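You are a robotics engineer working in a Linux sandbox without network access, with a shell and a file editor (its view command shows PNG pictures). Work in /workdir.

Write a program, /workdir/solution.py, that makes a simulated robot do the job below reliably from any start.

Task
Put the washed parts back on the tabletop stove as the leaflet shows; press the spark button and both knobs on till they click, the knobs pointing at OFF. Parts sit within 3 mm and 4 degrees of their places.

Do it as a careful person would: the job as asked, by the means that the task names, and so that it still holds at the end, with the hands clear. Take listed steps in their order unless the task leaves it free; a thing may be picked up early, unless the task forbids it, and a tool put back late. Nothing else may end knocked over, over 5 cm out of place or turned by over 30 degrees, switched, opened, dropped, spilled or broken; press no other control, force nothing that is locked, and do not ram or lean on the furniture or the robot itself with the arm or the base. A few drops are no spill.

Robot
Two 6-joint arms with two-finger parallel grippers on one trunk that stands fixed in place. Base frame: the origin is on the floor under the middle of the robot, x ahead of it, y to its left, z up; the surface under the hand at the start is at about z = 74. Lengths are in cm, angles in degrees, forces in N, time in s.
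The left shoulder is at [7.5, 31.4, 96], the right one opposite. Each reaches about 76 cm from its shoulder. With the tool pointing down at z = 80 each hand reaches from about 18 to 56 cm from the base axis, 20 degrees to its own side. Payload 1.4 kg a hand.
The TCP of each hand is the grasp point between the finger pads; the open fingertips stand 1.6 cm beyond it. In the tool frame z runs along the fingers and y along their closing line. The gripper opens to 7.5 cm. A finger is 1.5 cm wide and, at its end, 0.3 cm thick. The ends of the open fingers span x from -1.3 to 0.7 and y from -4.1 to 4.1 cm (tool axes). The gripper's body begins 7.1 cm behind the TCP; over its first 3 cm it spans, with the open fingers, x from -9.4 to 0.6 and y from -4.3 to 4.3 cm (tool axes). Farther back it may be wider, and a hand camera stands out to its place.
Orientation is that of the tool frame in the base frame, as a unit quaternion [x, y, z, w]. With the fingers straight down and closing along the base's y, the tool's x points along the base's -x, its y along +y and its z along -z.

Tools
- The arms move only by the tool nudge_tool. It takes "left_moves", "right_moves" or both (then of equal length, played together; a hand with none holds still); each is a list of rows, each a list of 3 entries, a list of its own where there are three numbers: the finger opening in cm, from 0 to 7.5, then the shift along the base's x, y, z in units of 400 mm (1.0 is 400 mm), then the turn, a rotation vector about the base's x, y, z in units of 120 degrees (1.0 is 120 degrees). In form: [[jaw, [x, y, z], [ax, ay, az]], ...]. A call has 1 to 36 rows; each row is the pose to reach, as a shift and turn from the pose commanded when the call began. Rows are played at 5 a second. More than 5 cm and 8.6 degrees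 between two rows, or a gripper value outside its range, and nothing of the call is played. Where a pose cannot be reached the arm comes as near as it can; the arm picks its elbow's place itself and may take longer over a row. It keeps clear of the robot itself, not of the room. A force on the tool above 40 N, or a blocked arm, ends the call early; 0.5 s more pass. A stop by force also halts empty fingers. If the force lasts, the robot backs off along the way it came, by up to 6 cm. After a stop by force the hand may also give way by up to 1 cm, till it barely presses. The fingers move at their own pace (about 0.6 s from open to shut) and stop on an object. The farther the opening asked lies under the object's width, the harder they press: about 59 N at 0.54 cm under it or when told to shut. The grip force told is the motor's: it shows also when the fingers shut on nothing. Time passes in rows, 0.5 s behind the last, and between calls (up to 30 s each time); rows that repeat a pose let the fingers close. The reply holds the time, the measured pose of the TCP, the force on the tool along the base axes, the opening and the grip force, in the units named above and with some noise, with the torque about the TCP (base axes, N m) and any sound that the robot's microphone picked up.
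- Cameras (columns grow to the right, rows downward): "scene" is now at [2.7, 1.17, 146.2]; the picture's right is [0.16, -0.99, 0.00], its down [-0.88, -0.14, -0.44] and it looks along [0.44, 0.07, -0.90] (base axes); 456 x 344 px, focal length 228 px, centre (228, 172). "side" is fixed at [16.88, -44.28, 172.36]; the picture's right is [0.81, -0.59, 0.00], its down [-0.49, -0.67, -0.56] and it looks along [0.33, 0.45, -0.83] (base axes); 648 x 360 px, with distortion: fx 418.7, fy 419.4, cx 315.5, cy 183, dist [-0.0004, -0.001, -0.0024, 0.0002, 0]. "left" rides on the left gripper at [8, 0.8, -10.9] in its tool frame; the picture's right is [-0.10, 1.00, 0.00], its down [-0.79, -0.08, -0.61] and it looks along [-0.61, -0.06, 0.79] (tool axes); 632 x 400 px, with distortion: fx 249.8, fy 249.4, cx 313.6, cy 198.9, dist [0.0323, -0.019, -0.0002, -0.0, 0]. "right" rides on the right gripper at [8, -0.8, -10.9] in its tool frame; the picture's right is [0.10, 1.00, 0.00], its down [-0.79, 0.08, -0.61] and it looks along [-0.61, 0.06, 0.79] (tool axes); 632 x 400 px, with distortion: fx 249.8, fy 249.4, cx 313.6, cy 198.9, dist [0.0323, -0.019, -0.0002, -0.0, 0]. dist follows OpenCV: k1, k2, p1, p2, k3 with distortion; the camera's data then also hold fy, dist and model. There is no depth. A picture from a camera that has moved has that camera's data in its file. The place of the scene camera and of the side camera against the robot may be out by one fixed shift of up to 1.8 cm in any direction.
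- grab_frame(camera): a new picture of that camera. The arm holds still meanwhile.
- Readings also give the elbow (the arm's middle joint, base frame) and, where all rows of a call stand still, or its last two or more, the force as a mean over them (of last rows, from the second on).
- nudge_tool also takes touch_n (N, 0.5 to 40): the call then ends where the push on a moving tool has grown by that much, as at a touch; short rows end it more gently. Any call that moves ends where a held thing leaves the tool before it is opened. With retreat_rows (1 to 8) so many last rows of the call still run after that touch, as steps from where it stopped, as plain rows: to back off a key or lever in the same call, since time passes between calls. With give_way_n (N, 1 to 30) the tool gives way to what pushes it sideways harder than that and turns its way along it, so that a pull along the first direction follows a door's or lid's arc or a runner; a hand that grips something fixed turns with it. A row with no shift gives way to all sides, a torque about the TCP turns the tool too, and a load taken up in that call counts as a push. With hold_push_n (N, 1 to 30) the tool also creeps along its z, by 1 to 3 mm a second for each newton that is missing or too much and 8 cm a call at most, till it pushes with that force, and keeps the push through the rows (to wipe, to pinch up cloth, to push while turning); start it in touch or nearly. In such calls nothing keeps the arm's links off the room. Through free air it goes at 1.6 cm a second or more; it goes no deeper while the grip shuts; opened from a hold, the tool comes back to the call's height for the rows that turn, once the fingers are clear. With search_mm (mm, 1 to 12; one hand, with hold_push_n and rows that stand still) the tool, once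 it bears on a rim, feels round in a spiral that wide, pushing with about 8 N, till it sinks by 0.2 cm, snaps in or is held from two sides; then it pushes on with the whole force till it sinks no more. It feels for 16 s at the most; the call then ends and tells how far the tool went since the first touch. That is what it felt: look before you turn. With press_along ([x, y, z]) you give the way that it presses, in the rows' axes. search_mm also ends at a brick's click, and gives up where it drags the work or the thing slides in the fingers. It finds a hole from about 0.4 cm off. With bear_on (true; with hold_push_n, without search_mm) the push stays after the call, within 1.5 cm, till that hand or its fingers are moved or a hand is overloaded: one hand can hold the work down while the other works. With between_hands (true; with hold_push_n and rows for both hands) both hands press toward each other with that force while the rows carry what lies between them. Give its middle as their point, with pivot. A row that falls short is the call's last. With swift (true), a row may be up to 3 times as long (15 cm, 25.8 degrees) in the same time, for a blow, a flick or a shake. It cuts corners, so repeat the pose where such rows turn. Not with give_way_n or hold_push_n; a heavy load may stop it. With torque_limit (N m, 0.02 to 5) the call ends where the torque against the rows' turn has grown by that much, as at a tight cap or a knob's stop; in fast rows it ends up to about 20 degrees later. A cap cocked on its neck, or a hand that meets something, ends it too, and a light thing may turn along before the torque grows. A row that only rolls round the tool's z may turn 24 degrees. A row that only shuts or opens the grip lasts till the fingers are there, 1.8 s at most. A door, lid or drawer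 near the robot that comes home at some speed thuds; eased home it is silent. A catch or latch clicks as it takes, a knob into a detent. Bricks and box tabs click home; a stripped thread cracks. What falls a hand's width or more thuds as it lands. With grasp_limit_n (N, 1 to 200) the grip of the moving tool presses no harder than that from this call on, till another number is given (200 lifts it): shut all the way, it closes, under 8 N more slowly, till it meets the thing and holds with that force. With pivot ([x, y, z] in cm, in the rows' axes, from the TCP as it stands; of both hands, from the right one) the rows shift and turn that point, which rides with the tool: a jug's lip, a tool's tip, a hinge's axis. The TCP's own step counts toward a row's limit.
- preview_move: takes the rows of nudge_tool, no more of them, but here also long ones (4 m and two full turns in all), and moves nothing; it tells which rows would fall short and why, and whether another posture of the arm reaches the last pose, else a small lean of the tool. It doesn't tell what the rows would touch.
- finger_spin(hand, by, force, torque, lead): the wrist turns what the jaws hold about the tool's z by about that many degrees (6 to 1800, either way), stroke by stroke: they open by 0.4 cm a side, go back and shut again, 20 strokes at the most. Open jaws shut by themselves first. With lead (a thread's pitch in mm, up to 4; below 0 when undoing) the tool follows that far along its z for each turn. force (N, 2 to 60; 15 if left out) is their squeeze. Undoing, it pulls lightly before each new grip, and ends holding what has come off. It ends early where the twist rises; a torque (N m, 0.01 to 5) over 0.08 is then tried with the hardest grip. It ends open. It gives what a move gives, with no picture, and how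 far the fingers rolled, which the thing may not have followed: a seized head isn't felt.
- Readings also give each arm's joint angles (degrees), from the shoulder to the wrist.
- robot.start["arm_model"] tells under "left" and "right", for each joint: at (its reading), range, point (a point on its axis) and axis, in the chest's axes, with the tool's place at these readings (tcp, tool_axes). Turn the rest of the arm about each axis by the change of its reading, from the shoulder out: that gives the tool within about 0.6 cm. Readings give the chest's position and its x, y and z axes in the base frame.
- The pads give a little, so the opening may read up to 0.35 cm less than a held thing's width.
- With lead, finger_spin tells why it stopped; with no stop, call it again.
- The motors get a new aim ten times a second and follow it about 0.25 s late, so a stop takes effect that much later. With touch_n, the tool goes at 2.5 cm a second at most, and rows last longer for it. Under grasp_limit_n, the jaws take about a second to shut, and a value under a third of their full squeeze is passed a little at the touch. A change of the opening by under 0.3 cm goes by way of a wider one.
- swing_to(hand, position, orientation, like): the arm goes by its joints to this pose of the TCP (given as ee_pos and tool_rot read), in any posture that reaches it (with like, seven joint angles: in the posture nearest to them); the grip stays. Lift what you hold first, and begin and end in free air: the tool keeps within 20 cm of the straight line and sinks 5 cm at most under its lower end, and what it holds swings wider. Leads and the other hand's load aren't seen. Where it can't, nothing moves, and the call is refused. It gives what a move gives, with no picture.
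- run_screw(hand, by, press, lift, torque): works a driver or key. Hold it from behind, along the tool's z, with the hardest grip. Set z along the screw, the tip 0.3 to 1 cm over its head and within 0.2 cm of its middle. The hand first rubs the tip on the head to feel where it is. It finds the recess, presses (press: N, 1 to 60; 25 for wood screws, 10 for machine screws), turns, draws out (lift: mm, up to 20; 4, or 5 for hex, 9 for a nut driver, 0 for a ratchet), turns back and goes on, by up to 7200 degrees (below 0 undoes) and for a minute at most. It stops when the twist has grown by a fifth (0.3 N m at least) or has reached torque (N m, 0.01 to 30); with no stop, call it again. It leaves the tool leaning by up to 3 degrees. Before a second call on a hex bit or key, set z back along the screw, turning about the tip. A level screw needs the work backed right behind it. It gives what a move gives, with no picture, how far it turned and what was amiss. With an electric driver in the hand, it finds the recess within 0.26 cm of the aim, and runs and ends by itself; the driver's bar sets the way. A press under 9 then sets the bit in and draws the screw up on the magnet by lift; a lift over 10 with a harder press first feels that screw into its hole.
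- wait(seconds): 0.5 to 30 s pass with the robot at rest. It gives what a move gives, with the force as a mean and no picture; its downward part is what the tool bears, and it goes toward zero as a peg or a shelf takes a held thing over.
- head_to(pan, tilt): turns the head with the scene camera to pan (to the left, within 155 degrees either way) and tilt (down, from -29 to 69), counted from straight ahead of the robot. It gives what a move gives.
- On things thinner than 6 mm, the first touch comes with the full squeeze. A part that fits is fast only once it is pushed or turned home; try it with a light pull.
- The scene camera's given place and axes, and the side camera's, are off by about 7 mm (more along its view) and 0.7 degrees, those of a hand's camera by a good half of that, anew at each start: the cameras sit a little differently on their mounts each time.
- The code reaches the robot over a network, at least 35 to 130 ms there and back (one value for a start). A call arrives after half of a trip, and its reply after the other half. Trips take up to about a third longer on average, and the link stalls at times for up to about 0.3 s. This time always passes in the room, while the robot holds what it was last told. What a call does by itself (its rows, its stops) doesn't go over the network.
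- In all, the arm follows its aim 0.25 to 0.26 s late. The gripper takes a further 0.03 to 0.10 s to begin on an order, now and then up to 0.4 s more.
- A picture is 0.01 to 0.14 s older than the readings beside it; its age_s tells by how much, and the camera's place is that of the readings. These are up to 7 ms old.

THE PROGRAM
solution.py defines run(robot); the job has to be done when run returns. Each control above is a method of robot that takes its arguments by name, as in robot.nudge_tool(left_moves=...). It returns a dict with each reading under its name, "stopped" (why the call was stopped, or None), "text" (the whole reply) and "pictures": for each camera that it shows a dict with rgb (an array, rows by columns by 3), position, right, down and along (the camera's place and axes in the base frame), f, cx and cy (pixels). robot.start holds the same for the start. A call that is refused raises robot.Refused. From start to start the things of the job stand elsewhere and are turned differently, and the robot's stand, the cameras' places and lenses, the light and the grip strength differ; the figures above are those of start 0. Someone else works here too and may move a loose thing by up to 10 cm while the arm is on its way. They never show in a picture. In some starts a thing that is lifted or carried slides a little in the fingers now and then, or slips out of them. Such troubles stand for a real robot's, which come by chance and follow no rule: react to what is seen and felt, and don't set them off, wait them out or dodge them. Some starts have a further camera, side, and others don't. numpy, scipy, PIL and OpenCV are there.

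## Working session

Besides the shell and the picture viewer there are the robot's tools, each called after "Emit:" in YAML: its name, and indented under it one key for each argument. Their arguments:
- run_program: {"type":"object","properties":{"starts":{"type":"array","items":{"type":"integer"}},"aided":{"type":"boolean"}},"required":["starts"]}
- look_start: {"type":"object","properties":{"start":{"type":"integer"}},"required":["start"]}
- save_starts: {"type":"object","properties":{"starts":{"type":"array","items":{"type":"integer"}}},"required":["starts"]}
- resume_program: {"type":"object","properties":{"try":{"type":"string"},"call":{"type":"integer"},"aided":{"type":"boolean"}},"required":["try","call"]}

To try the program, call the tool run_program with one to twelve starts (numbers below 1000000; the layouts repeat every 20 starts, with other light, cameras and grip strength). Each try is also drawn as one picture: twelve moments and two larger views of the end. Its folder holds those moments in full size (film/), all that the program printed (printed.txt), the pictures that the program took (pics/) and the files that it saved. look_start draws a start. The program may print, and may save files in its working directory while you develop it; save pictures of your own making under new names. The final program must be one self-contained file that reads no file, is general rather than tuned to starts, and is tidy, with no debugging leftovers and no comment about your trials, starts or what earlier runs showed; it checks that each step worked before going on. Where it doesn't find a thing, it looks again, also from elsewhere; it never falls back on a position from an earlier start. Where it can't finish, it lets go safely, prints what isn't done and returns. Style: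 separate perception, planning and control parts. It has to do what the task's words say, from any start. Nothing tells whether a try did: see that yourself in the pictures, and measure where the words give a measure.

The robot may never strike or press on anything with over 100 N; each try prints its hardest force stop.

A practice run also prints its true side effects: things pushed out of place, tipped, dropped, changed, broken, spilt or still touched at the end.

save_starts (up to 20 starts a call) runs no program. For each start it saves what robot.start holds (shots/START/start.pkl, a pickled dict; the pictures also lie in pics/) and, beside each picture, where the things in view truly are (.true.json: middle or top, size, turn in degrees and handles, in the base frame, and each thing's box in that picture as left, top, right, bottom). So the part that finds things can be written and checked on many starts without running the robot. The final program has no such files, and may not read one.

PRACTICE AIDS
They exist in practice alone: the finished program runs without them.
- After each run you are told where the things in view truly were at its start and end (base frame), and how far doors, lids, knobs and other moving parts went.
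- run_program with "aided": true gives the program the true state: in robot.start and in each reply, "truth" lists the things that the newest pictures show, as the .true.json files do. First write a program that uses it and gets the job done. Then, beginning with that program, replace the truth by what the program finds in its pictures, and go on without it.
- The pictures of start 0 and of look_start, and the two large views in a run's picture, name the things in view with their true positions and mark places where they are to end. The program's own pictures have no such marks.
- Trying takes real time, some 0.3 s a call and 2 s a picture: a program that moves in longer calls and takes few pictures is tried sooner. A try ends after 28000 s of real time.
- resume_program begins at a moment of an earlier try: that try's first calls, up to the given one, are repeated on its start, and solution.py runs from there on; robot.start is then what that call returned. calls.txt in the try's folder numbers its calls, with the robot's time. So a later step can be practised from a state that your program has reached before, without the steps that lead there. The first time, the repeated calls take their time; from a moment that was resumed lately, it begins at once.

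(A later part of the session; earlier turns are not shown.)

View /workdir/v/m0.png

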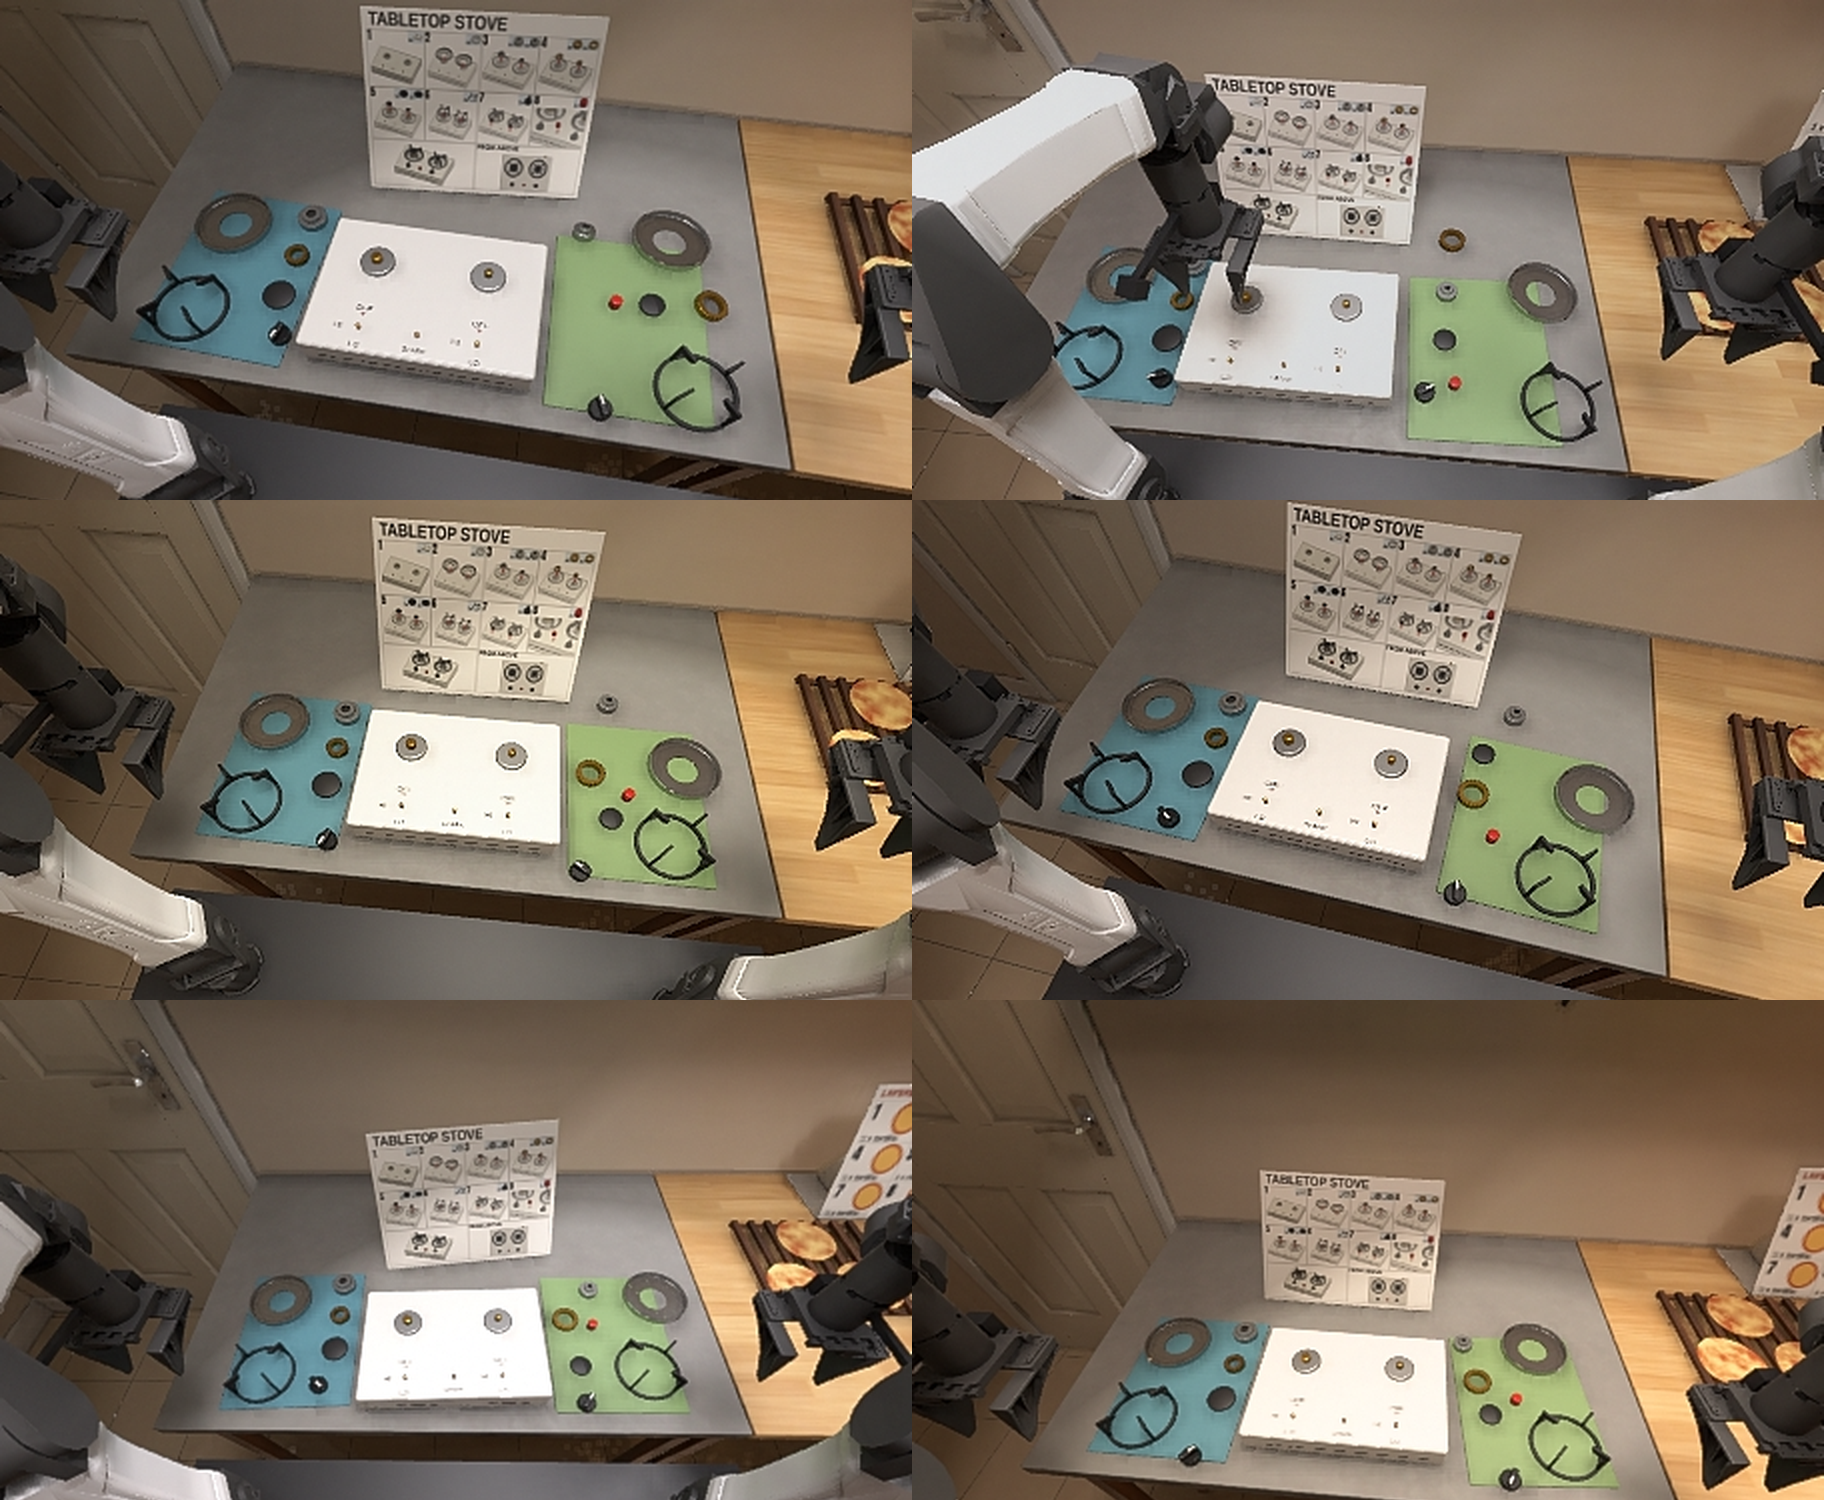

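```bash
cd /workdir; python3 - <<'E'
import json,pickle,glob,collections
D=collections.defaultdict(list)
for i in range(20):
    s=pickle.load(open(f'/workdir/shots/{i}/start.pkl','rb'))
    print(i,list(s['pictures']),s['head pan, tilt'],s['pictures']['scene']['position'],s['pictures']['scene']['f'],s['pictures']['left']['f'],s['pictures']['left']['rgb'].shape,s['pictures']['left']['dist'][:2],s['left_ee_pos'],s['right_ee_pos'])
    seen=set()
    for f in glob.glob(f'/workdir/shots/{i}/pics/*.true.json'):
        for x in json.load(open(f))['things']:
            k=(x['name'],tuple(x['centre']))
            if k in seen: continue
            seen.add(k)
            D[x['name']].append((i,x['centre'],x['yaw'],x['tilt']))
for n,l in D.items():
    print(n)
    print('  '+'; '.join(f"{i}:{c[0]},{c[1]},{c[2]} y{y:.0f}"+(f" t{t}" if t else "") for i,c,y,t in l))
E
```

```text
0 ['scene', 'right', 'left', 'side'] [9.1, 63.6] [  2.7    1.17 146.2 ] 228.3 249.8 (400, 632, 3) [ 0.0323 -0.019 ] [22.77, 49.85, 98.79] [28.74, -42.13, 98.92]
1 ['scene', 'right', 'left', 'side'] [5.0, 62.2] [  2.99   0.66 146.38] 201.7 249.8 (400, 632, 3) [ 0.0323 -0.019 ] [33.64, 25.03, 98.84] [29.89, -39.38, 98.57]
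2 ['scene', 'right', 'left', 'side'] [5.5, 67.0] [  2.2    0.65 145.78] 201.7 249.8 (400, 632, 3) [ 0.0323 -0.019 ] [26.05, 46.28, 98.64] [25.98, -45.98, 101.24]
3 ['scene', 'right', 'left', 'side'] [13.7, 64.0] [  2.54   1.74 146.16] 218.0 249.8 (400, 632, 3) [ 0.0323 -0.019 ] [20.45, 51.56, 98.8] [29.94, -39.58, 98.59]
4 ['scene', 'right', 'left', 'side'] [0.4, 60.2] [3.3400e+00 5.0000e-02 1.4666e+02] 185.6 249.8 (400, 632, 3) [ 0.0323 -0.019 ] [26.61, 45.82, 98.72] [25.77, -46.77, 98.79]
5 ['scene', 'right', 'left', 'side'] [5.0, 51.3] [  4.57   0.81 148.  ] 202.6 249.8 (400, 632, 3) [ 0.0323 -0.019 ] [24.36, 47.66, 102.84] [27.28, -44.2, 98.71]
6 ['scene', 'right', 'left', 'side'] [9.5, 52.4] [  4.34   1.49 147.82] 179.5 249.8 (400, 632, 3) [ 0.0323 -0.019 ] [22.81, 49.78, 98.82] [28.73, -42.3, 101.4]
7 ['scene', 'right', 'left', 'side'] [7.2, 63.6] [  2.74   0.93 146.2 ] 172.8 249.8 (400, 632, 3) [ 0.0323 -0.019 ] [32.25, 22.86, 102.17] [31.33, -11.84, 98.83]
8 ['scene', 'right', 'left', 'side'] [9.7, 63.5] [  2.72   1.25 146.22] 233.3 249.8 (400, 632, 3) [ 0.0323 -0.019 ] [33.83, 20.65, 98.82] [27.76, -43.42, 98.58]
9 ['scene', 'right', 'left', 'side'] [-3.3, 59.7] [  3.41  -0.46 146.74] 181.3 249.8 (400, 632, 3) [ 0.0323 -0.019 ] [26.61, 45.78, 98.63] [25.72, -46.9, 98.79]
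10 ['scene', 'right', 'left', 'side'] [7.2, 58.9] [  3.47   1.03 146.84] 217.4 249.8 (400, 632, 3) [ 0.0323 -0.019 ] [30.69, 13.14, 98.86] [31.51, -10.97, 98.89]
11 ['scene', 'right', 'left', 'side'] [12.0, 59.9] [  3.22   1.66 146.7 ] 202.1 249.8 (400, 632, 3) [ 0.0323 -0.019 ] [23.68, 48.28, 103.37] [27.91, -43.45, 98.65]
12 ['scene', 'right', 'left', 'side'] [11.9, 56.2] [  3.75   1.77 147.24] 188.6 249.8 (400, 632, 3) [ 0.0323 -0.019 ] [33.7, 28.3, 98.83] [29.72, -40.42, 98.59]
13 ['scene', 'right', 'left', 'side'] [-3.0, 64.8] [  2.6   -0.38 146.05] 189.8 249.8 (400, 632, 3) [ 0.0323 -0.019 ] [29.84, 14.91, 101.72] [31.66, -10.72, 98.86]
14 ['scene', 'right', 'left', 'side'] [4.8, 60.2] [  3.32   0.66 146.67] 211.7 249.8 (400, 632, 3) [ 0.0323 -0.019 ] [30.06, 14.52, 98.85] [27.69, -43.78, 98.79]
15 ['scene', 'right', 'left', 'side'] [10.1, 61.1] [  3.09   1.36 146.55] 180.7 249.8 (400, 632, 3) [ 0.0323 -0.019 ] [30.65, 13.38, 98.84] [27.4, -44.09, 98.61]
16 ['scene', 'right', 'left', 'side'] [0.3, 50.6] [4.700e+00 5.000e-02 1.481e+02] 179.7 249.8 (400, 632, 3) [ 0.0323 -0.019 ] [24.11, 48.31, 101.75] [27.67, -43.82, 98.78]
17 ['scene', 'right', 'left', 'side'] [11.4, 61.5] [  3.     1.53 146.49] 205.3 249.8 (400, 632, 3) [ 0.0323 -0.019 ] [31.71, 23.6, 102.38] [28.96, -41.9, 98.82]
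18 ['scene', 'right', 'left', 'side'] [6.6, 61.2] [  3.13   0.9  146.52] 172.0 249.8 (400, 632, 3) [ 0.0323 -0.019 ] [30.21, 14.2, 98.83] [28.05, -43.84, 98.69]
19 ['scene', 'right', 'left', 'side'] [11.2, 61.9] [  2.93   1.5  146.43] 204.3 249.8 (400, 632, 3) [ 0.0323 -0.019 ] [32.6, 22.36, 98.83] [26.83, -5.17, 98.86]
tabletop stove
  0:43.8,12.5,78.3 y-90; 1:40.7,18.0,78.3 y-90; 2:45.7,3.0,78.3 y-90; 3:45.7,18.0,78.3 y-90; 4:42.9,2.3,78.3 y-88; 5:50.2,7.7,78.3 y-91; 6:45.7,13.0,78.3 y-90; 7:40.6,8.0,78.3 y-90; 8:40.6,8.0,78.3 y-90; 9:45.7,2.4,78.3 y-91; 10:50.7,8.0,78.3 y-90; 11:40.6,8.0,78.3 y-90; 12:50.6,18.0,78.3 y-90; 13:35.7,3.0,78.3 y-90; 14:45.7,8.0,78.3 y-90; 15:45.7,8.0,78.3 y-90; 16:50.7,8.0,78.3 y-90; 17:45.7,13.0,78.3 y-90; 18:40.6,8.0,78.3 y-90; 19:40.6,12.8,78.3 y-90
drip pan
  0:55.5,53.6,75.3 y-92; 0:65.3,-30.0,75.2 y-91 t4; 1:51.5,57.8,75.3 y-91; 1:54.5,-30.7,75.3 y-31 t5; 2:56.6,43.4,75.3 y-91; 2:53.8,-42.3,75.3 y-76; 3:55.6,58.9,75.3 y-90; 3:54.6,-29.4,75.3 y91; 4:55.9,43.8,75.3 y-88; 4:57.0,-45.1,75.3 y44; 5:60.6,48.9,75.3 y-90; 5:65.7,-32.0,75.3 y-14; 6:55.6,53.4,75.3 y-92; 6:57.5,-35.3,75.3 y93; 7:50.6,48.9,75.3 y-90; 7:61.2,-33.6,75.1 y57 t4; 8:50.6,48.9,75.3 y-90; 8:60.2,-35.0,75.2 y-61 t4; 9:55.6,43.9,75.3 y-90; 9:60.1,-46.2,75.3 y173 t4; 10:61.9,48.2,75.3 y-89; 10:73.1,-30.2,75.1 y-151 t3; 11:51.6,48.1,75.3 y-92; 11:58.8,-33.7,75.3 y-156 t5; 12:60.6,58.9,75.3 y-90; 12:65.2,-30.5,75.3 y-16; 13:46.9,44.0,75.3 y-89; 13:44.2,-39.2,75.3 y-92; 14:55.6,48.9,75.3 y-90; 14:58.5,-34.4,75.3 y-13; 15:55.6,48.9,75.3 y-90; 15:54.0,-37.7,75.3 y10; 16:60.6,48.9,75.3 y-90; 16:58.6,-39.6,75.3 y11; 17:55.6,53.9,75.3 y-90; 17:63.2,-32.5,75.3 y54 t4; 18:50.6,48.9,75.3 y-90; 18:59.5,-36.2,75.2 y-23 t4; 19:50.6,53.9,75.3 y-90; 19:58.5,-35.8,75.2 y-161 t4
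pan support
  0:36.2,54.3,77.3 y-92; 0:34.8,-32.9,77.3 y81; 1:32.2,58.0,77.3 y-91; 1:30.4,-31.3,77.3 y-16 t5; 2:37.3,43.7,77.3 y-91; 2:36.3,-37.9,77.3 y-90; 3:36.3,58.9,77.3 y-90; 3:36.7,-23.4,77.3 y-92; 4:36.6,43.0,77.3 y-88; 4:38.0,-39.1,77.3 y88; 5:41.3,48.9,77.3 y-90; 5:42.3,-34.3,77.3 y-86; 6:36.3,54.0,77.3 y-92; 6:34.7,-28.2,77.3 y10; 7:31.3,48.9,77.3 y-90; 7:37.0,-37.9,77.3 y62; 8:31.3,48.9,77.3 y-90; 8:28.7,-29.4,77.3 y-5; 9:36.3,43.9,77.3 y-90; 9:35.6,-47.1,77.2 y174 t4; 10:42.6,48.0,77.3 y-89; 10:41.4,-33.9,77.3 y-87; 11:32.3,48.7,77.3 y-92; 11:31.3,-32.9,77.3 y-90; 12:41.3,58.9,77.3 y-90; 12:39.9,-31.8,77.2 y80 t5; 13:27.6,43.6,77.3 y-89; 13:27.8,-46.8,77.3 y84 t5; 14:36.3,48.9,77.3 y-90; 14:34.7,-36.6,77.3 y16; 15:36.3,48.9,77.3 y-90; 15:36.3,-32.9,77.3 y-90; 16:41.3,48.9,77.3 y-90; 16:40.6,-37.3,77.3 y-178; 17:36.3,53.9,77.3 y-90; 17:34.5,-33.3,77.3 y82; 18:31.3,48.9,77.3 y-90; 18:37.8,-41.7,77.2 y-161 t5; 19:31.3,53.9,77.3 y-90; 19:31.0,-29.6,77.3 y-91
large burner head
  0:59.0,38.8,75.7 y-92; 1:55.3,43.1,75.7 y-91; 2:60.3,28.6,75.7 y-91; 3:59.6,44.2,75.7 y-90; 4:60.5,29.3,75.7 y-88; 5:64.6,34.2,75.7 y-90; 6:59.1,38.6,75.7 y-92; 7:54.6,34.2,75.7 y-90; 8:54.6,34.2,75.7 y-90; 9:59.6,29.2,75.7 y-90; 10:66.0,33.5,75.7 y-89; 11:55.1,33.2,75.7 y-92; 12:64.6,44.2,75.7 y-90; 13:51.2,29.4,75.7 y-89; 14:59.6,34.2,75.7 y-90; 15:59.6,34.2,75.7 y-90; 16:64.6,34.2,75.7 y-90; 17:59.6,39.2,75.7 y-90; 18:54.6,34.2,75.7 y-90; 19:54.6,39.2,75.7 y-90
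large flame ring
  0:51.5,-36.5,75.1 y146 t10; 1:67.5,-12.4,74.6 y30; 2:50.6,-23.2,75.2 y-90; 3:50.0,-7.3,75.2 y63; 4:50.6,-23.2,75.2 y-90; 5:55.6,-18.6,75.2 y-86; 6:46.8,-11.5,75.2 y-48; 7:45.6,-18.2,75.2 y-90; 8:43.0,-38.9,75.2 y28; 9:50.6,-23.2,75.2 y-90; 10:52.2,-17.0,75.2 y-122; 11:45.6,-18.2,75.2 y-90; 12:54.3,-6.5,75.2 y69; 13:29.1,-24.2,75.2 y-125; 14:50.8,-16.8,75.2 y-18; 15:50.6,-18.2,75.2 y-90; 16:73.9,-16.8,74.6 y160; 17:49.5,-14.5,75.2 y-90; 18:47.0,-15.7,75.2 y-173; 19:42.3,-17.0,75.2 y-87
large burner cap
  0:41.0,39.4,75.3 y-92; 1:37.3,43.3,75.3 y-91; 2:42.3,28.9,75.3 y-91; 3:41.6,44.2,75.3 y-90; 4:42.5,28.5,75.3 y-88; 5:46.6,34.2,75.3 y-90; 6:41.1,39.2,75.3 y-92; 7:36.6,34.2,75.3 y-90; 8:36.6,34.2,75.3 y-90; 9:41.6,29.2,75.3 y-90; 10:48.0,33.3,75.3 y-89; 11:37.1,33.8,75.3 y-92; 12:46.6,44.2,75.3 y-90; 13:33.2,29.0,75.3 y-89; 14:41.6,34.2,75.3 y-90; 15:41.6,34.2,75.3 y-90; 16:46.6,34.2,75.3 y-90; 17:41.6,39.2,75.3 y-90; 18:36.6,34.2,75.3 y-90; 19:24.4,42.0,75.3 y-81
small burner head
  0:64.4,-13.6,75.5 y126 t13; 1:52.9,-11.0,75.7 y-109; 2:69.5,-27.7,75.1 y7; 3:71.3,-13.2,75.1 y-39; 4:59.0,-29.8,75.7 y5; 5:65.6,-16.1,75.7 y96; 6:59.6,-13.2,75.7 y-90; 7:55.3,-14.7,75.7 y8; 8:58.4,-17.4,75.7 y-176; 9:70.6,-27.8,75.1 y163; 10:68.5,-3.5,75.1 y-5; 11:43.0,-34.4,75.7 y94; 12:67.2,-17.2,75.7 y27; 13:57.6,-36.0,75.1 y126; 14:64.9,-18.4,75.5 y-46 t11; 15:69.3,-30.0,75.1 y126; 16:64.6,-18.2,75.7 y-90; 17:70.5,-14.6,75.1 y-109; 18:62.8,-19.1,75.1 y-71; 19:67.0,-15.2,75.1 y131
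small flame ring
  0:50.0,39.1,75.2 y-92; 1:46.3,43.2,75.2 y-91; 2:51.3,28.8,75.2 y-91; 3:50.6,44.2,75.2 y-90; 4:51.5,28.9,75.2 y-88; 5:55.6,34.2,75.2 y-90; 6:50.1,38.9,75.2 y-92; 7:45.6,34.2,75.2 y-90; 8:45.6,34.2,75.2 y-90; 9:50.6,29.2,75.2 y-90; 10:57.0,33.4,75.2 y-89; 11:46.1,33.5,75.2 y-92; 12:55.6,44.2,75.2 y-90; 13:42.2,29.2,75.2 y-89; 14:50.6,34.2,75.2 y-90; 15:50.6,34.2,75.2 y-90; 16:55.6,34.2,75.2 y-90; 17:50.6,39.2,75.2 y-90; 18:45.6,34.2,75.2 y-90; 19:45.6,39.2,75.2 y-90
small burner cap
  0:49.8,-26.1,75.3 y-145; 1:41.6,-10.6,75.3 y179; 2:40.6,-26.8,75.3 y33; 3:59.6,-8.0,75.3 y-103; 4:38.7,-24.9,75.3 y-169; 5:47.7,-20.6,75.3 y47; 6:70.6,-12.6,74.7 y-168; 7:34.8,-15.6,75.3 y-143; 8:46.1,-22.5,75.3 y-83; 9:39.7,-27.1,75.3 y87; 10:43.3,-16.4,75.3 y-46; 11:60.5,-20.3,74.7 y1; 12:44.0,-11.0,75.3 y136; 13:21.3,-20.2,75.3 y79; 14:41.6,-18.2,75.3 y-90; 15:41.6,-18.2,75.3 y-90; 16:57.8,-18.6,75.3 y132; 17:29.6,-19.3,75.3 y97; 18:40.7,-24.5,75.3 y84; 19:33.9,-16.5,75.3 y-30
stove knob
  0:33.4,36.7,76.0 y76; 0:29.1,-17.6,76.0 y-71; 1:29.0,41.9,76.0 y24; 1:30.4,-7.1,76.0 y-152; 2:30.5,26.3,76.0 y70; 2:29.3,-20.7,76.0 y-30; 3:31.5,45.6,76.0 y147; 3:29.7,-7.1,76.0 y-82; 4:33.9,30.4,76.0 y140; 4:30.4,-24.9,76.0 y-126; 5:34.0,36.1,76.0 y-134; 5:34.6,-22.8,76.0 y61; 6:33.7,43.5,76.0 y-162; 6:35.7,-13.8,76.0 y-110; 7:29.3,37.8,76.0 y93; 7:24.2,-18.2,76.0 y-120; 8:24.0,35.0,76.0 y66; 8:38.2,-14.9,76.0 y-120; 9:33.2,31.0,76.0 y5; 9:31.0,-25.6,76.0 y-64; 10:39.0,33.3,76.0 y-89; 10:33.7,-22.9,76.0 y-74; 11:24.6,31.0,76.0 y147; 11:28.8,-14.5,76.0 y97; 12:37.6,44.2,76.0 y-90; 12:35.9,-5.9,76.0 y25; 13:24.5,31.6,76.0 y-10; 13:21.0,-26.9,76.0 y-72; 14:28.9,36.0,76.0 y167; 14:34.4,-16.7,76.0 y18; 15:33.1,36.7,76.0 y137; 15:27.9,-19.1,75.9 y14 t16; 16:37.6,34.2,76.0 y-90; 16:33.4,-9.9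,75.4 y-15; 17:33.9,42.9,76.0 y-129; 17:32.1,-11.6,76.0 y143; 18:24.2,36.9,76.0 y63; 18:29.0,-15.2,76.0 y67; 19:23.1,33.3,75.7 y2 t11; 19:27.6,-14.9,76.0 y-91
spark button
  0:49.2,-19.7,75.6 y-35; 1:32.5,-12.5,75.6 y-170; 2:46.1,-30.4,75.6 y-90; 3:41.8,-11.9,75.6 y-178; 4:49.0,-29.0,75.6 y-89; 5:51.6,-26.1,75.6 y-86; 6:45.5,-23.7,75.6 y91; 7:41.1,-25.4,75.6 y-90; 8:41.1,-30.0,75.6 y102; 9:49.0,-30.7,75.6 y0; 10:50.8,-25.8,75.6 y-87; 11:44.9,-29.3,75.6 y71; 12:43.9,-17.7,75.6 y-58; 13:34.9,-31.4,75.6 y-92; 14:46.1,-25.4,75.6 y-90; 15:36.5,-20.8,75.6 y-16; 16:51.3,-20.1,75.6 y1; 17:52.3,-19.8,75.6 y95; 18:46.9,-22.2,75.6 y73; 19:41.0,-22.3,75.6 y-91
teal draining board
  0:45.8,48.2,74.3 y-92; 1:41.9,52.2,74.3 y-91; 2:47.0,37.8,74.3 y-91; 3:46.1,53.2,74.3 y-90; 4:46.7,37.7,74.3 y-88; 5:51.1,43.2,74.3 y-90; 6:45.9,48.0,74.3 y-92; 7:41.1,43.2,74.3 y-90; 8:41.1,43.2,74.3 y-90; 9:46.1,38.2,74.3 y-90; 10:52.4,42.4,74.3 y-89; 11:41.9,42.7,74.3 y-92; 12:51.1,53.2,74.3 y-90; 13:37.5,38.1,74.3 y-89; 14:46.1,43.2,74.3 y-90; 15:46.1,43.2,74.3 y-90; 16:51.1,43.2,74.3 y-90; 17:46.1,48.2,74.3 y-90; 18:41.1,43.2,74.3 y-90; 19:41.1,48.2,74.3 y-90
green draining board
  0:46.1,-22.2,74.3 y-90; 1:39.7,-17.3,74.3 y-88; 2:46.1,-32.2,74.3 y-90; 3:46.7,-18.0,74.3 y-92; 4:46.1,-32.2,74.3 y-90; 5:51.7,-27.9,74.3 y-86; 6:46.1,-22.2,74.3 y-90; 7:41.1,-27.2,74.3 y-90; 8:41.1,-27.2,74.3 y-90; 9:46.1,-32.2,74.3 y-90; 10:50.9,-27.6,74.3 y-87; 11:41.1,-27.2,74.3 y-90; 12:51.1,-17.2,74.3 y-90; 13:34.9,-33.2,74.3 y-92; 14:46.1,-27.2,74.3 y-90; 15:46.1,-27.2,74.3 y-90; 16:51.1,-27.2,74.3 y-90; 17:45.0,-23.5,74.3 y-90; 18:41.1,-27.2,74.3 y-90; 19:40.9,-24.1,74.3 y-91
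```

View /workdir/v/m1.png

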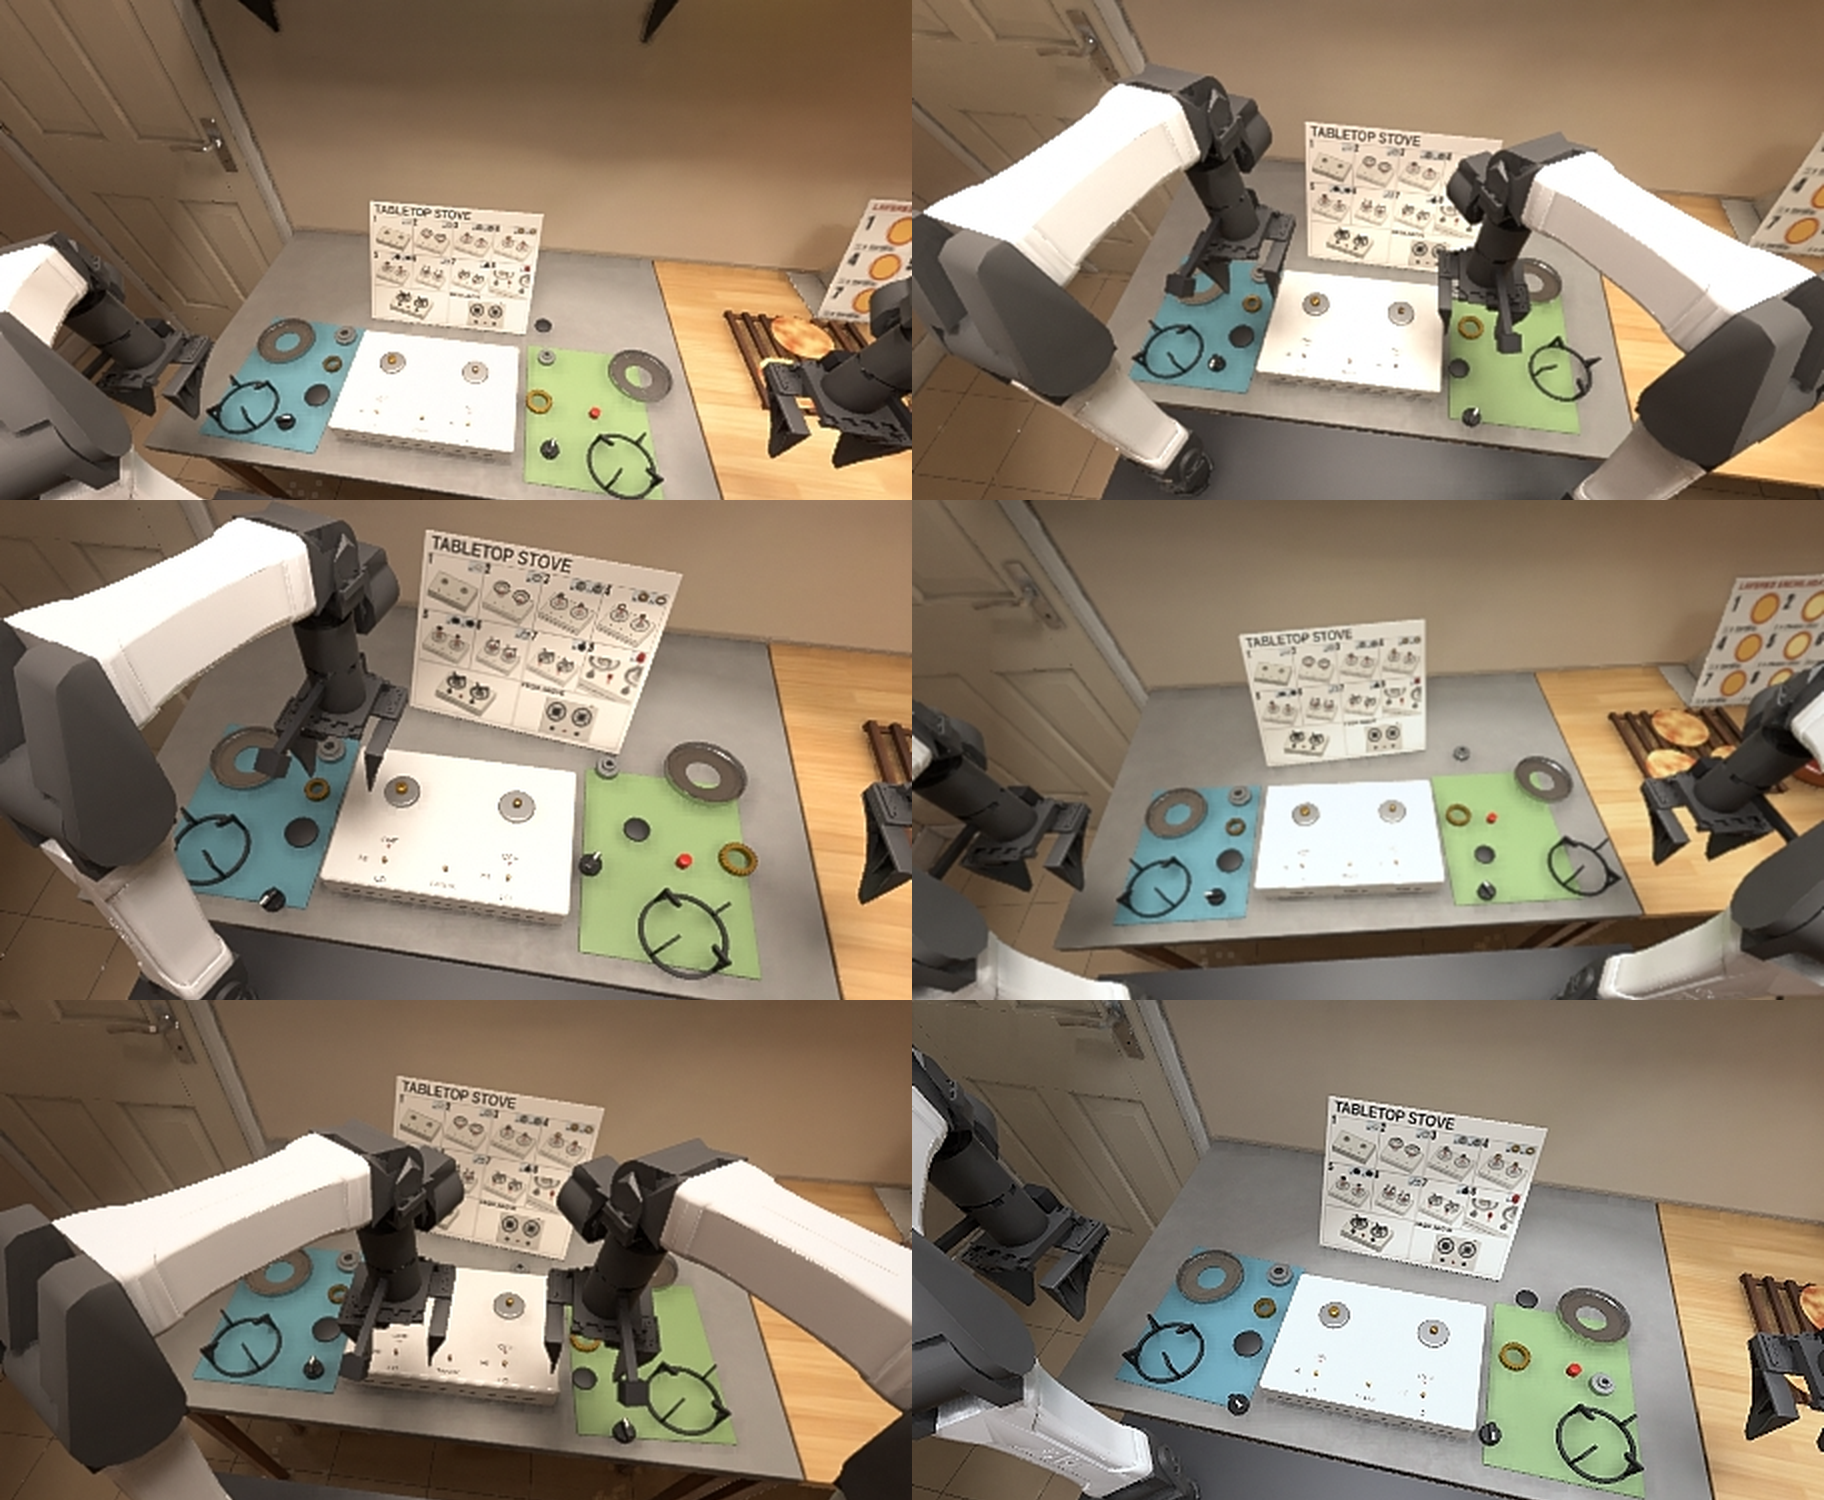

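```bash
cd /workdir; python3 - <<'E'
import pickle,numpy as np
np.set_printoptions(precision=3,suppress=True,linewidth=150)
from scipy.spatial.transform import Rotation as Rot
for i in (0,1,7,10,13):
    s=pickle.load(open(f'shots/{i}/start.pkl','rb'))
    for h in('left','right'):
        m=s['arm_model'][h]
        P=np.array(m['point']);A=np.array(m['axis']);q=np.radians(m['at'])
        T=np.array(m['tcp']);R=np.array(m['tool_axes']).T
        # unwind to zero config
        P=P.copy();A=A.copy()
        for j in range(6,-1,-1):
            if j==2: continue
            r=Rot.from_rotvec(-q[j]*A[j]).as_matrix()
            for k in range(j+1,7):
                P[k]=P[j]+r@(P[k]-P[j]);A[k]=r@A[k]
            T=P[j]+r@(T-P[j]);R=r@R
        print(i,h,m['at'], np.array(m['tcp'])+s['chest position']-np.array(s[h+'_ee_pos']))
        if i<2 or 1: print('  P',P[[1,3,4,5,6]].ravel(),'T',T); 
        if i==0: print(A,R)
E
```

```text
0 left [-42.92, 3.69, 0.0, 99.01, 77.05, 90.4, -42.82] [ 0.   -0.03 -0.02]
  P [ 8.003 29.995  0.     8.001 30.    26.405  2.011 29.998 50.905 -1.932 30.001 58.303  2.011 26.468 58.298] T [ 6.419 13.37  58.3  ]
[[ 0.  0. -1.]
 [ 0.  1.  0.]
 [ 0.  0.  0.]
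 [ 0.  1. -0.]
 [ 0.  1. -0.]
 [-1.  0.  0.]
 [ 0.  1. -0.]] [[ 1.  0. -0.]
 [-0.  0. -1.]
 [-0.  1.  0.]]
0 right [-23.88, 5.15, 0.0, 97.12, 77.4, 90.5, -23.6] [-0.02 -0.03 -0.03]
  P [  8.001 -30.      0.      7.996 -30.003  26.396   1.992 -29.996  50.895  -1.959 -30.     58.288   1.985 -26.462  58.288] T [  6.388 -13.359  58.284]
[[ 0.  0.  1.]
 [-0.  1.  0.]
 [ 0.  0.  0.]
 [-0.  1. -0.]
 [-0.  1. -0.]
 [ 1.  0.  0.]
 [-0.  1.  0.]] [[ 1.  0. -0.]
 [ 0.  0.  1.]
 [ 0. -1.  0.]]
1 left [8.93, 11.22, 0.0, 90.31, 78.31, 90.22, 8.8] [-0.03  0.01 -0.01]
  P [ 8.004 30.001 -0.     7.999 29.998 26.404  2.    29.999 50.904 -1.948 29.995 58.305  2.002 26.466 58.31 ] T [ 6.397 13.361 58.306]
1 right [-18.1, 5.83, 0.0, 97.25, 77.13, 90.55, -17.96] [-0.02 -0.02 -0.01]
  P [  7.999 -29.999   0.      7.999 -29.996  26.397   2.    -30.     50.894  -1.952 -30.001  58.29    2.001 -26.466  58.289] T [  6.396 -13.367  58.286]
7 left [13.23, 10.01, 0.0, 84.18, 85.75, 90.12, 13.1] [ 0.01 -0.03 -0.01]
  P [ 8.004 29.998 -0.     7.996 29.997 26.401  1.988 30.    50.896 -1.971 29.998 58.3    1.98  26.472 58.3  ] T [ 6.381 13.369 58.308]
7 right [31.5, 16.67, 0.0, 83.49, 79.63, 90.19, 31.32] [ 0.   -0.03  0.  ]
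  P [  7.998 -29.993   0.      7.997 -30.001  26.399   1.993 -29.993  50.898  -1.959 -30.005  58.303   1.987 -26.48   58.298] T [  6.391 -13.381  58.304]
10 left [30.05, 14.09, 0.0, 86.79, 79.1, 89.77, 29.87] [-0.02 -0.02 -0.01]
  P [ 7.998 30.001  0.     7.996 29.997 26.404  2.004 30.002 50.906 -1.945 30.    58.308  1.998 26.472 58.306] T [ 6.396 13.374 58.31 ]
10 right [32.33, 18.22, 0.0, 81.42, 80.29, 89.75, 32.25] [-0.01 -0.02 -0.02]
  P [  8.    -30.      0.      7.998 -29.992  26.403   2.003 -29.994  50.902  -1.947 -30.002  58.308   1.998 -26.477  58.303] T [  6.402 -13.381  58.304]
13 left [28.03, 11.12, 0.0, 83.92, 84.99, 89.79, 27.85] [-0.01  0.01 -0.01]
  P [ 7.995 29.997  0.     8.    30.002 26.396  1.995 29.995 50.891 -1.958 30.001 58.289  1.986 26.47  58.287] T [ 6.389 13.371 58.293]
13 right [32.55, 18.61, 0.0, 80.88, 80.19, 89.73, 32.53] [0. 0. 0.]
  P [  7.997 -29.994  -0.      8.002 -30.001  26.402   2.    -29.996  50.903  -1.951 -30.006  58.305   2.005 -26.478  58.3  ] T [  6.403 -13.377  58.299]
```

```bash
mkdir -p /workdir/dev && cd /workdir && cat > dev/base.py <<'E'
import numpy as np, cv2, pickle, time
from scipy.spatial.transform import Rotation as Rot

def rz(a):
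    c,s=np.cos(np.radians(a)),np.sin(np.radians(a)); return np.array([[c,-s,0],[s,c,0],[0,0,1.]])
def ry(a):
    c,s=np.cos(np.radians(a)),np.sin(np.radians(a)); return np.array([[c,0,s],[0,1,0],[-s,0,c]])
def rx(a):
    c,s=np.cos(np.radians(a)),np.sin(np.radians(a)); return np.array([[1,0,0],[0,c,-s],[0,s,c]])
DOWN=np.diag([-1.,1,-1])
def tool_rot(yaw,tilt=0,roll=0):
    # tilt>0: fingers point outward (camera goes low)
    return rz(yaw)@ry(-tilt)@rx(roll)@DOWN
SH={'left':np.array([6,30.,96]),'right':np.array([6,-30.,96])}
LO=np.array([-148,-88,2,-88,2,-118.]);HI=np.array([148,118,175,88,178,118.])
def ik(hand,p,R):
    W=np.asarray(p)-16.63*R[:,2]-4.4*R[:,0]-SH[hand]
    h=np.arctan2(W[1],W[0]); r=np.hypot(W[0],W[1])
    L=rz(-np.degrees(h))@R
    z=L[:,2]; n=np.hypot(z[0],z[2]); u=np.array([z[0],z[2]])/n
    q5=90+np.degrees(np.arcsin(z[1]))
    pitch=np.degrees(np.arctan2(u[0],u[1]))%360
    j5=np.array([-u[1],0,u[0]])
    x0=-j5; y0=np.cross(z,x0)
    q6=np.degrees(np.arctan2(L[:,0]@y0,L[:,0]@x0))
    a=np.array([r-2,W[2]])-7.4*u; d=np.hypot(*a)
    l1,l2=26.4,np.hypot(6,24.5)
    c=(d*d-l1*l1-l2*l2)/(2*l1*l2)
    if c>1: return None,l1+l2-d
    e=np.arccos(max(c,-1))
    q2=np.degrees(np.arctan2(a[0],a[1])-np.arctan2(l2*np.sin(e),l1+l2*np.cos(e)))
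    q3=np.degrees(e+np.arctan2(6,24.5))
    q4=pitch-q2-q3
    return np.array([np.degrees(h),q2,q3,q4,q5,q6]),l1+l2-d
def ok(hand,p,R,m=0,dm=0):
    q,s=ik(hand,p,R)
    return q is not None and s>dm and (q>LO+m).all() and (q<HI-m).all()

class X:
    def __init__(s,robot):
        s.r=robot; s.last=robot.start; s.log=[]; s.jaw={h:float(min(7.5,robot.start[h+'_grip_width'])) for h in('left','right')}
        s.rec('start',robot.start,{})
    def rec(s,tag,rep,kw):
        d={k:v for k,v in rep.items()}
        d['tag']=tag; d['kw']=kw
        if 'left_ee_pos' in rep: s.last=rep
        d['pictures']={c:{k:(cv2.imencode('.png',v)[1] if k=='rgb' else v) for k,v in p.items()} for c,p in (rep.get('pictures') or {}).items()}
        s.log.append(d); return rep
    def pose(s,h):
        return np.array(s.last[h+'_ee_pos']),Rot.from_quat(s.last[h+'_tool_rot']).as_matrix()
    def rel(s,h,dp,rv=(0,0,0),jaw=None,step=4.,hold=0,tag='rel',**kw):
        if jaw is not None: s.jaw[h]=jaw
        dp=np.array(dp,float);rv=np.array(rv,float)
        n=int(max(1,np.ceil(np.linalg.norm(dp)/step),np.ceil(np.linalg.norm(rv)/8)))
        rows=[[s.jaw[h],(dp*k/n/40).tolist(),(rv*k/n/120).tolist()] for k in list(range(1,n+1))+[n]*hold]
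        return s.rec(tag,s.r.nudge_tool(**{h+'_moves':rows},**kw),dict(kw,h=h,dp=dp,rv=rv,n=n))
    def go(s,h,p,R,tag='go',**kw):
        p0,R0=s.pose(h)
        if not ok(h,p,R): print('not reachable',h,p,ik(h,p,R))
        r=s.rel(h,np.array(p)-p0,Rot.from_matrix(R@R0.T).as_rotvec(degrees=True),tag=tag,**kw)
        p1,R1=s.pose(h)
        print(tag,h,np.round(p,1),'err',np.round(p1-p,2),np.round(Rot.from_matrix(R1@R.T).as_rotvec(degrees=True),1),r['stopped'],list(r['pictures']))
        return r
    def pic(s,c,tag='pic'):
        return s.rec(tag,s.r.grab_frame(camera=c),{})
    def save(s,name='log.pkl'):
        pickle.dump(s.log,open(name,'wb'))
E
python3 - <<'E'
import sys; sys.path.insert(0,'/workdir/dev')
from base import *
np.set_printoptions(precision=2,suppress=True,linewidth=150)
s=pickle.load(open('/workdir/shots/0/start.pkl','rb'))
for h in ('left','right'):
    print(ik(h,s[h+'_ee_pos'],Rot.from_quat(s[h+'_tool_rot']).as_matrix()),s[h+'_joint angles'])
def ray(c,u,v): return c['along']+c['right']*(u-c['cx'])/c['f']+c['down']*(v-c['cy'])/c['f']
a,b=s['pictures']['scene'],s['pictures']['side']
for (u,v),(u2,v2) in [((557/3,279/3),(637/2,235/2)),((866/3,297/3),(838/2,404/2)),((541/3,9/3),(717/2,52/2)),((914/3,26/3),(966/2,217/2)),((566/3,392/3),(536/2,307/2)),((732/3,415/3),(615/2,403/2)),((537/3,490/3),(455/2,352/2)),((625/3,502/3),(490/2,401/2)),((715/3,517/3),(530/2,455/2))]:
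    d1,d2=ray(a,u,v),ray(b,u2,v2)
    t=np.linalg.lstsq(np.c_[d1,-d2],b['position']-a['position'],rcond=None)[0]
    print(a['position']+t[0]*d1,b['position']+t[1]*d2)
# reach table
for z in (75.5,84):
  print('z',z)
  for tilt in (-45,-30,-15,0,15,25,35,45):
    row=[]
    for yaw in range(0,150,15):
        best=0
        for r in np.arange(30,80,.25):
            if ok('right',SH['right']*[1,1,0]+[r,0,z],tool_rot(yaw,tilt),2,.5): best=r
        row.append(best)
    print(tilt,np.array(row))
E
```

```text
(array([42.93,  3.72, 98.99, 77.07, 90.41, 42.82]), np.float64(13.62302985583905)) [-42.9, 3.7, 0.0, 99.0, 77.1, 90.4, -42.8]
(array([-23.86,   5.18,  97.07,  77.42,  89.52, -23.52]), np.float64(13.045055829569897)) [-23.9, 5.1, 0.0, 97.1, 77.4, 90.5, -23.6]
[72.55 30.73 73.69] [72.11 30.21 73.05]
[ 74.57 -12.62  75.22] [ 74.64 -12.56  75.29]
[ 86.23  31.25 101.5 ] [ 86.    30.67 100.67]
[ 89.12 -11.09 101.76] [ 88.94 -11.3  101.48]
[49.16 22.82 79.87] [48.9  22.59 79.61]
[48.65  2.93 80.4 ] [48.49  2.81 80.28]
[36.21 23.19 78.92] [36.05 23.06 78.8 ]
[35.88 13.04 79.74] [35.73 12.93 79.65]
[35.64  3.06 79.72] [35.7   3.1  79.75]
z 75.5
-45 [ 0.    0.    0.   32.5  36.75 42.5  48.5  54.5  60.75 32.  ]
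-30 [35.25 35.75 37.25 39.5  43.   46.5  50.5  55.   59.5   0.  ]
-15 [42.5  42.75 43.75 45.   47.   49.25 52.   54.75 57.5   0.  ]
0 [48.5  48.5  49.   49.75 50.5  51.5  52.75 53.75 55.    0.  ]
15 [54.75 54.75 54.5  54.25 53.75 53.25 52.75 52.25  0.    0.  ]
25 [59.   58.75 58.25 57.25 55.75 54.25 52.5  51.    0.    0.  ]
35 [63.25 62.75 61.75 60.   57.75 55.   52.   49.25  0.    0.  ]
45 [67.   66.5  65.   62.75 59.5  55.25 51.    0.    0.    0.  ]
z 84
-45 [ 0.    0.    0.    0.   33.   40.   48.25 54.5  60.75 32.  ]
-30 [31.25 31.75 33.25 36.   40.   45.   50.   54.5  58.75  0.  ]
-15 [39.75 40.25 41.25 43.   45.5  48.25 51.   53.75 56.5   0.  ]
0 [47.25 47.25 47.75 48.25 49.25 50.25 51.5  52.5  53.5   0.  ]
15 [53.5  53.5  53.25 52.75 52.5  52.   51.5  50.75  0.    0.  ]
25 [57.75 57.5  57.   56.   54.5  53.   51.25 48.75  0.    0.  ]
35 [62.25 61.75 60.75 59.   56.5  53.75 50.75  0.    0.    0.  ]
45 [66.25 65.75 64.25 62.   58.5  54.25 49.5   0.    0.    0.  ]
```

```bash
cd /workdir && cat > dev/e1.py <<'E'
def run(robot):
    x=X(robot)
    try:
        L,R='left','right'
        x.go(L,[45,35,100],tool_rot(0,20))
        x.go(L,[65,22,102],tool_rot(-8,55))
        x.go(L,[77,20,100],tool_rot(-8,70)); x.pic(L)
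        x.go(L,[74,20,93],tool_rot(-8,65)); x.pic(L)
        x.go(L,[69,20,87],tool_rot(-8,50)); x.pic(L)
        x.go(L,[55,22,86],tool_rot(-8,25)); x.pic(L)
        x.go(L,[49,22.7,87],tool_rot(0,0)); x.pic(L)
        x.go(L,[40,22.7,85],tool_rot(0,0)); x.pic(L)
        x.go(L,[42,22.7,86],tool_rot(0,30)); x.pic(L)
        x.go(L,[38,13,88],tool_rot(0,0)); x.pic(L)
        x.go(L,[44,39,88],tool_rot(0,0)); x.pic(L)
        x.go(L,[38,38,81],tool_rot(0,0)); x.pic(L)
        x.go(L,[46,39,81],tool_rot(0,15)); x.pic(L)
        x.go(L,[55,39,81],tool_rot(0,15)); x.pic(L)
        x.go(L,[62,39,81],tool_rot(0,30)); x.pic(L)
        x.go(L,[60,54,83],tool_rot(20,30)); x.pic(L)
        x.go(L,[43,54,87],tool_rot(20,0)); x.pic(L)
        x.go(L,[25,50,98],tool_rot(0,0)); x.pic(L)
        x.go(R,[45,-25,100],tool_rot(10,20))
        x.go(R,[62,-8,102],tool_rot(20,55))
        x.go(R,[75,0,100],tool_rot(22,72)); x.pic(R)
        x.go(R,[73,0,93],tool_rot(22,65)); x.pic(R)
        x.go(R,[68,0,87],tool_rot(24,50)); x.pic(R)
        x.go(R,[53,4,87],tool_rot(30,25)); x.pic(R)
        x.go(R,[53,-20,87],tool_rot(10,20))
        x.go(R,[53,-22,81],tool_rot(10,20)); x.pic(R)
        x.go(R,[66,-13,82],tool_rot(15,35)); x.pic(R)
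        x.go(R,[56,-36,82],tool_rot(0,20)); x.pic(R)
        x.go(R,[45,-33,88],tool_rot(0,10)); x.pic(R)
        x.go(R,[33,-18,88],tool_rot(0,0))
        x.go(R,[33,-18,81],tool_rot(0,0)); x.pic(R)
        x.pic('scene'); x.pic('side')
    finally:
        x.save()
E
cat dev/base.py dev/e1.py > solution.py; python3 - <<'E'
import sys; sys.path.insert(0,'/workdir/dev')
from base import *
import re
L,R='left','right'
for m in re.finditer(r'x\.go\((L|R),(\[.*?\]),(tool_rot\(.*?\))\)',open('/workdir/dev/e1.py').read()):
    h,p,r=map(eval,m.groups())
    if not ok(h,p,r,2,.3): print(m.group(0),ik(h,p,r))
E
```

```text
x.go(R,[75,0,100],tool_rot(22,72)) (None, np.float64(-2.4312795337035666))
x.go(R,[73,0,93],tool_rot(22,65)) (None, np.float64(-1.071269842590489))
x.go(R,[68,0,87],tool_rot(24,50)) (None, np.float64(-0.6114930523917153))
x.go(R,[53,4,87],tool_rot(30,25)) (None, np.float64(-0.35463758266224943))
```

```bash
cd /workdir && sed -i 's/\[75,0,100\]/[73,-3,100]/; s/\[73,0,93\]/[72,-3,93]/; s/\[68,0,87\]/[67,-2,87]/; s/\[53,4,87\]/[52,3,87]/' dev/e1.py && cat dev/base.py dev/e1.py > solution.py
```

```text
(no output)
```

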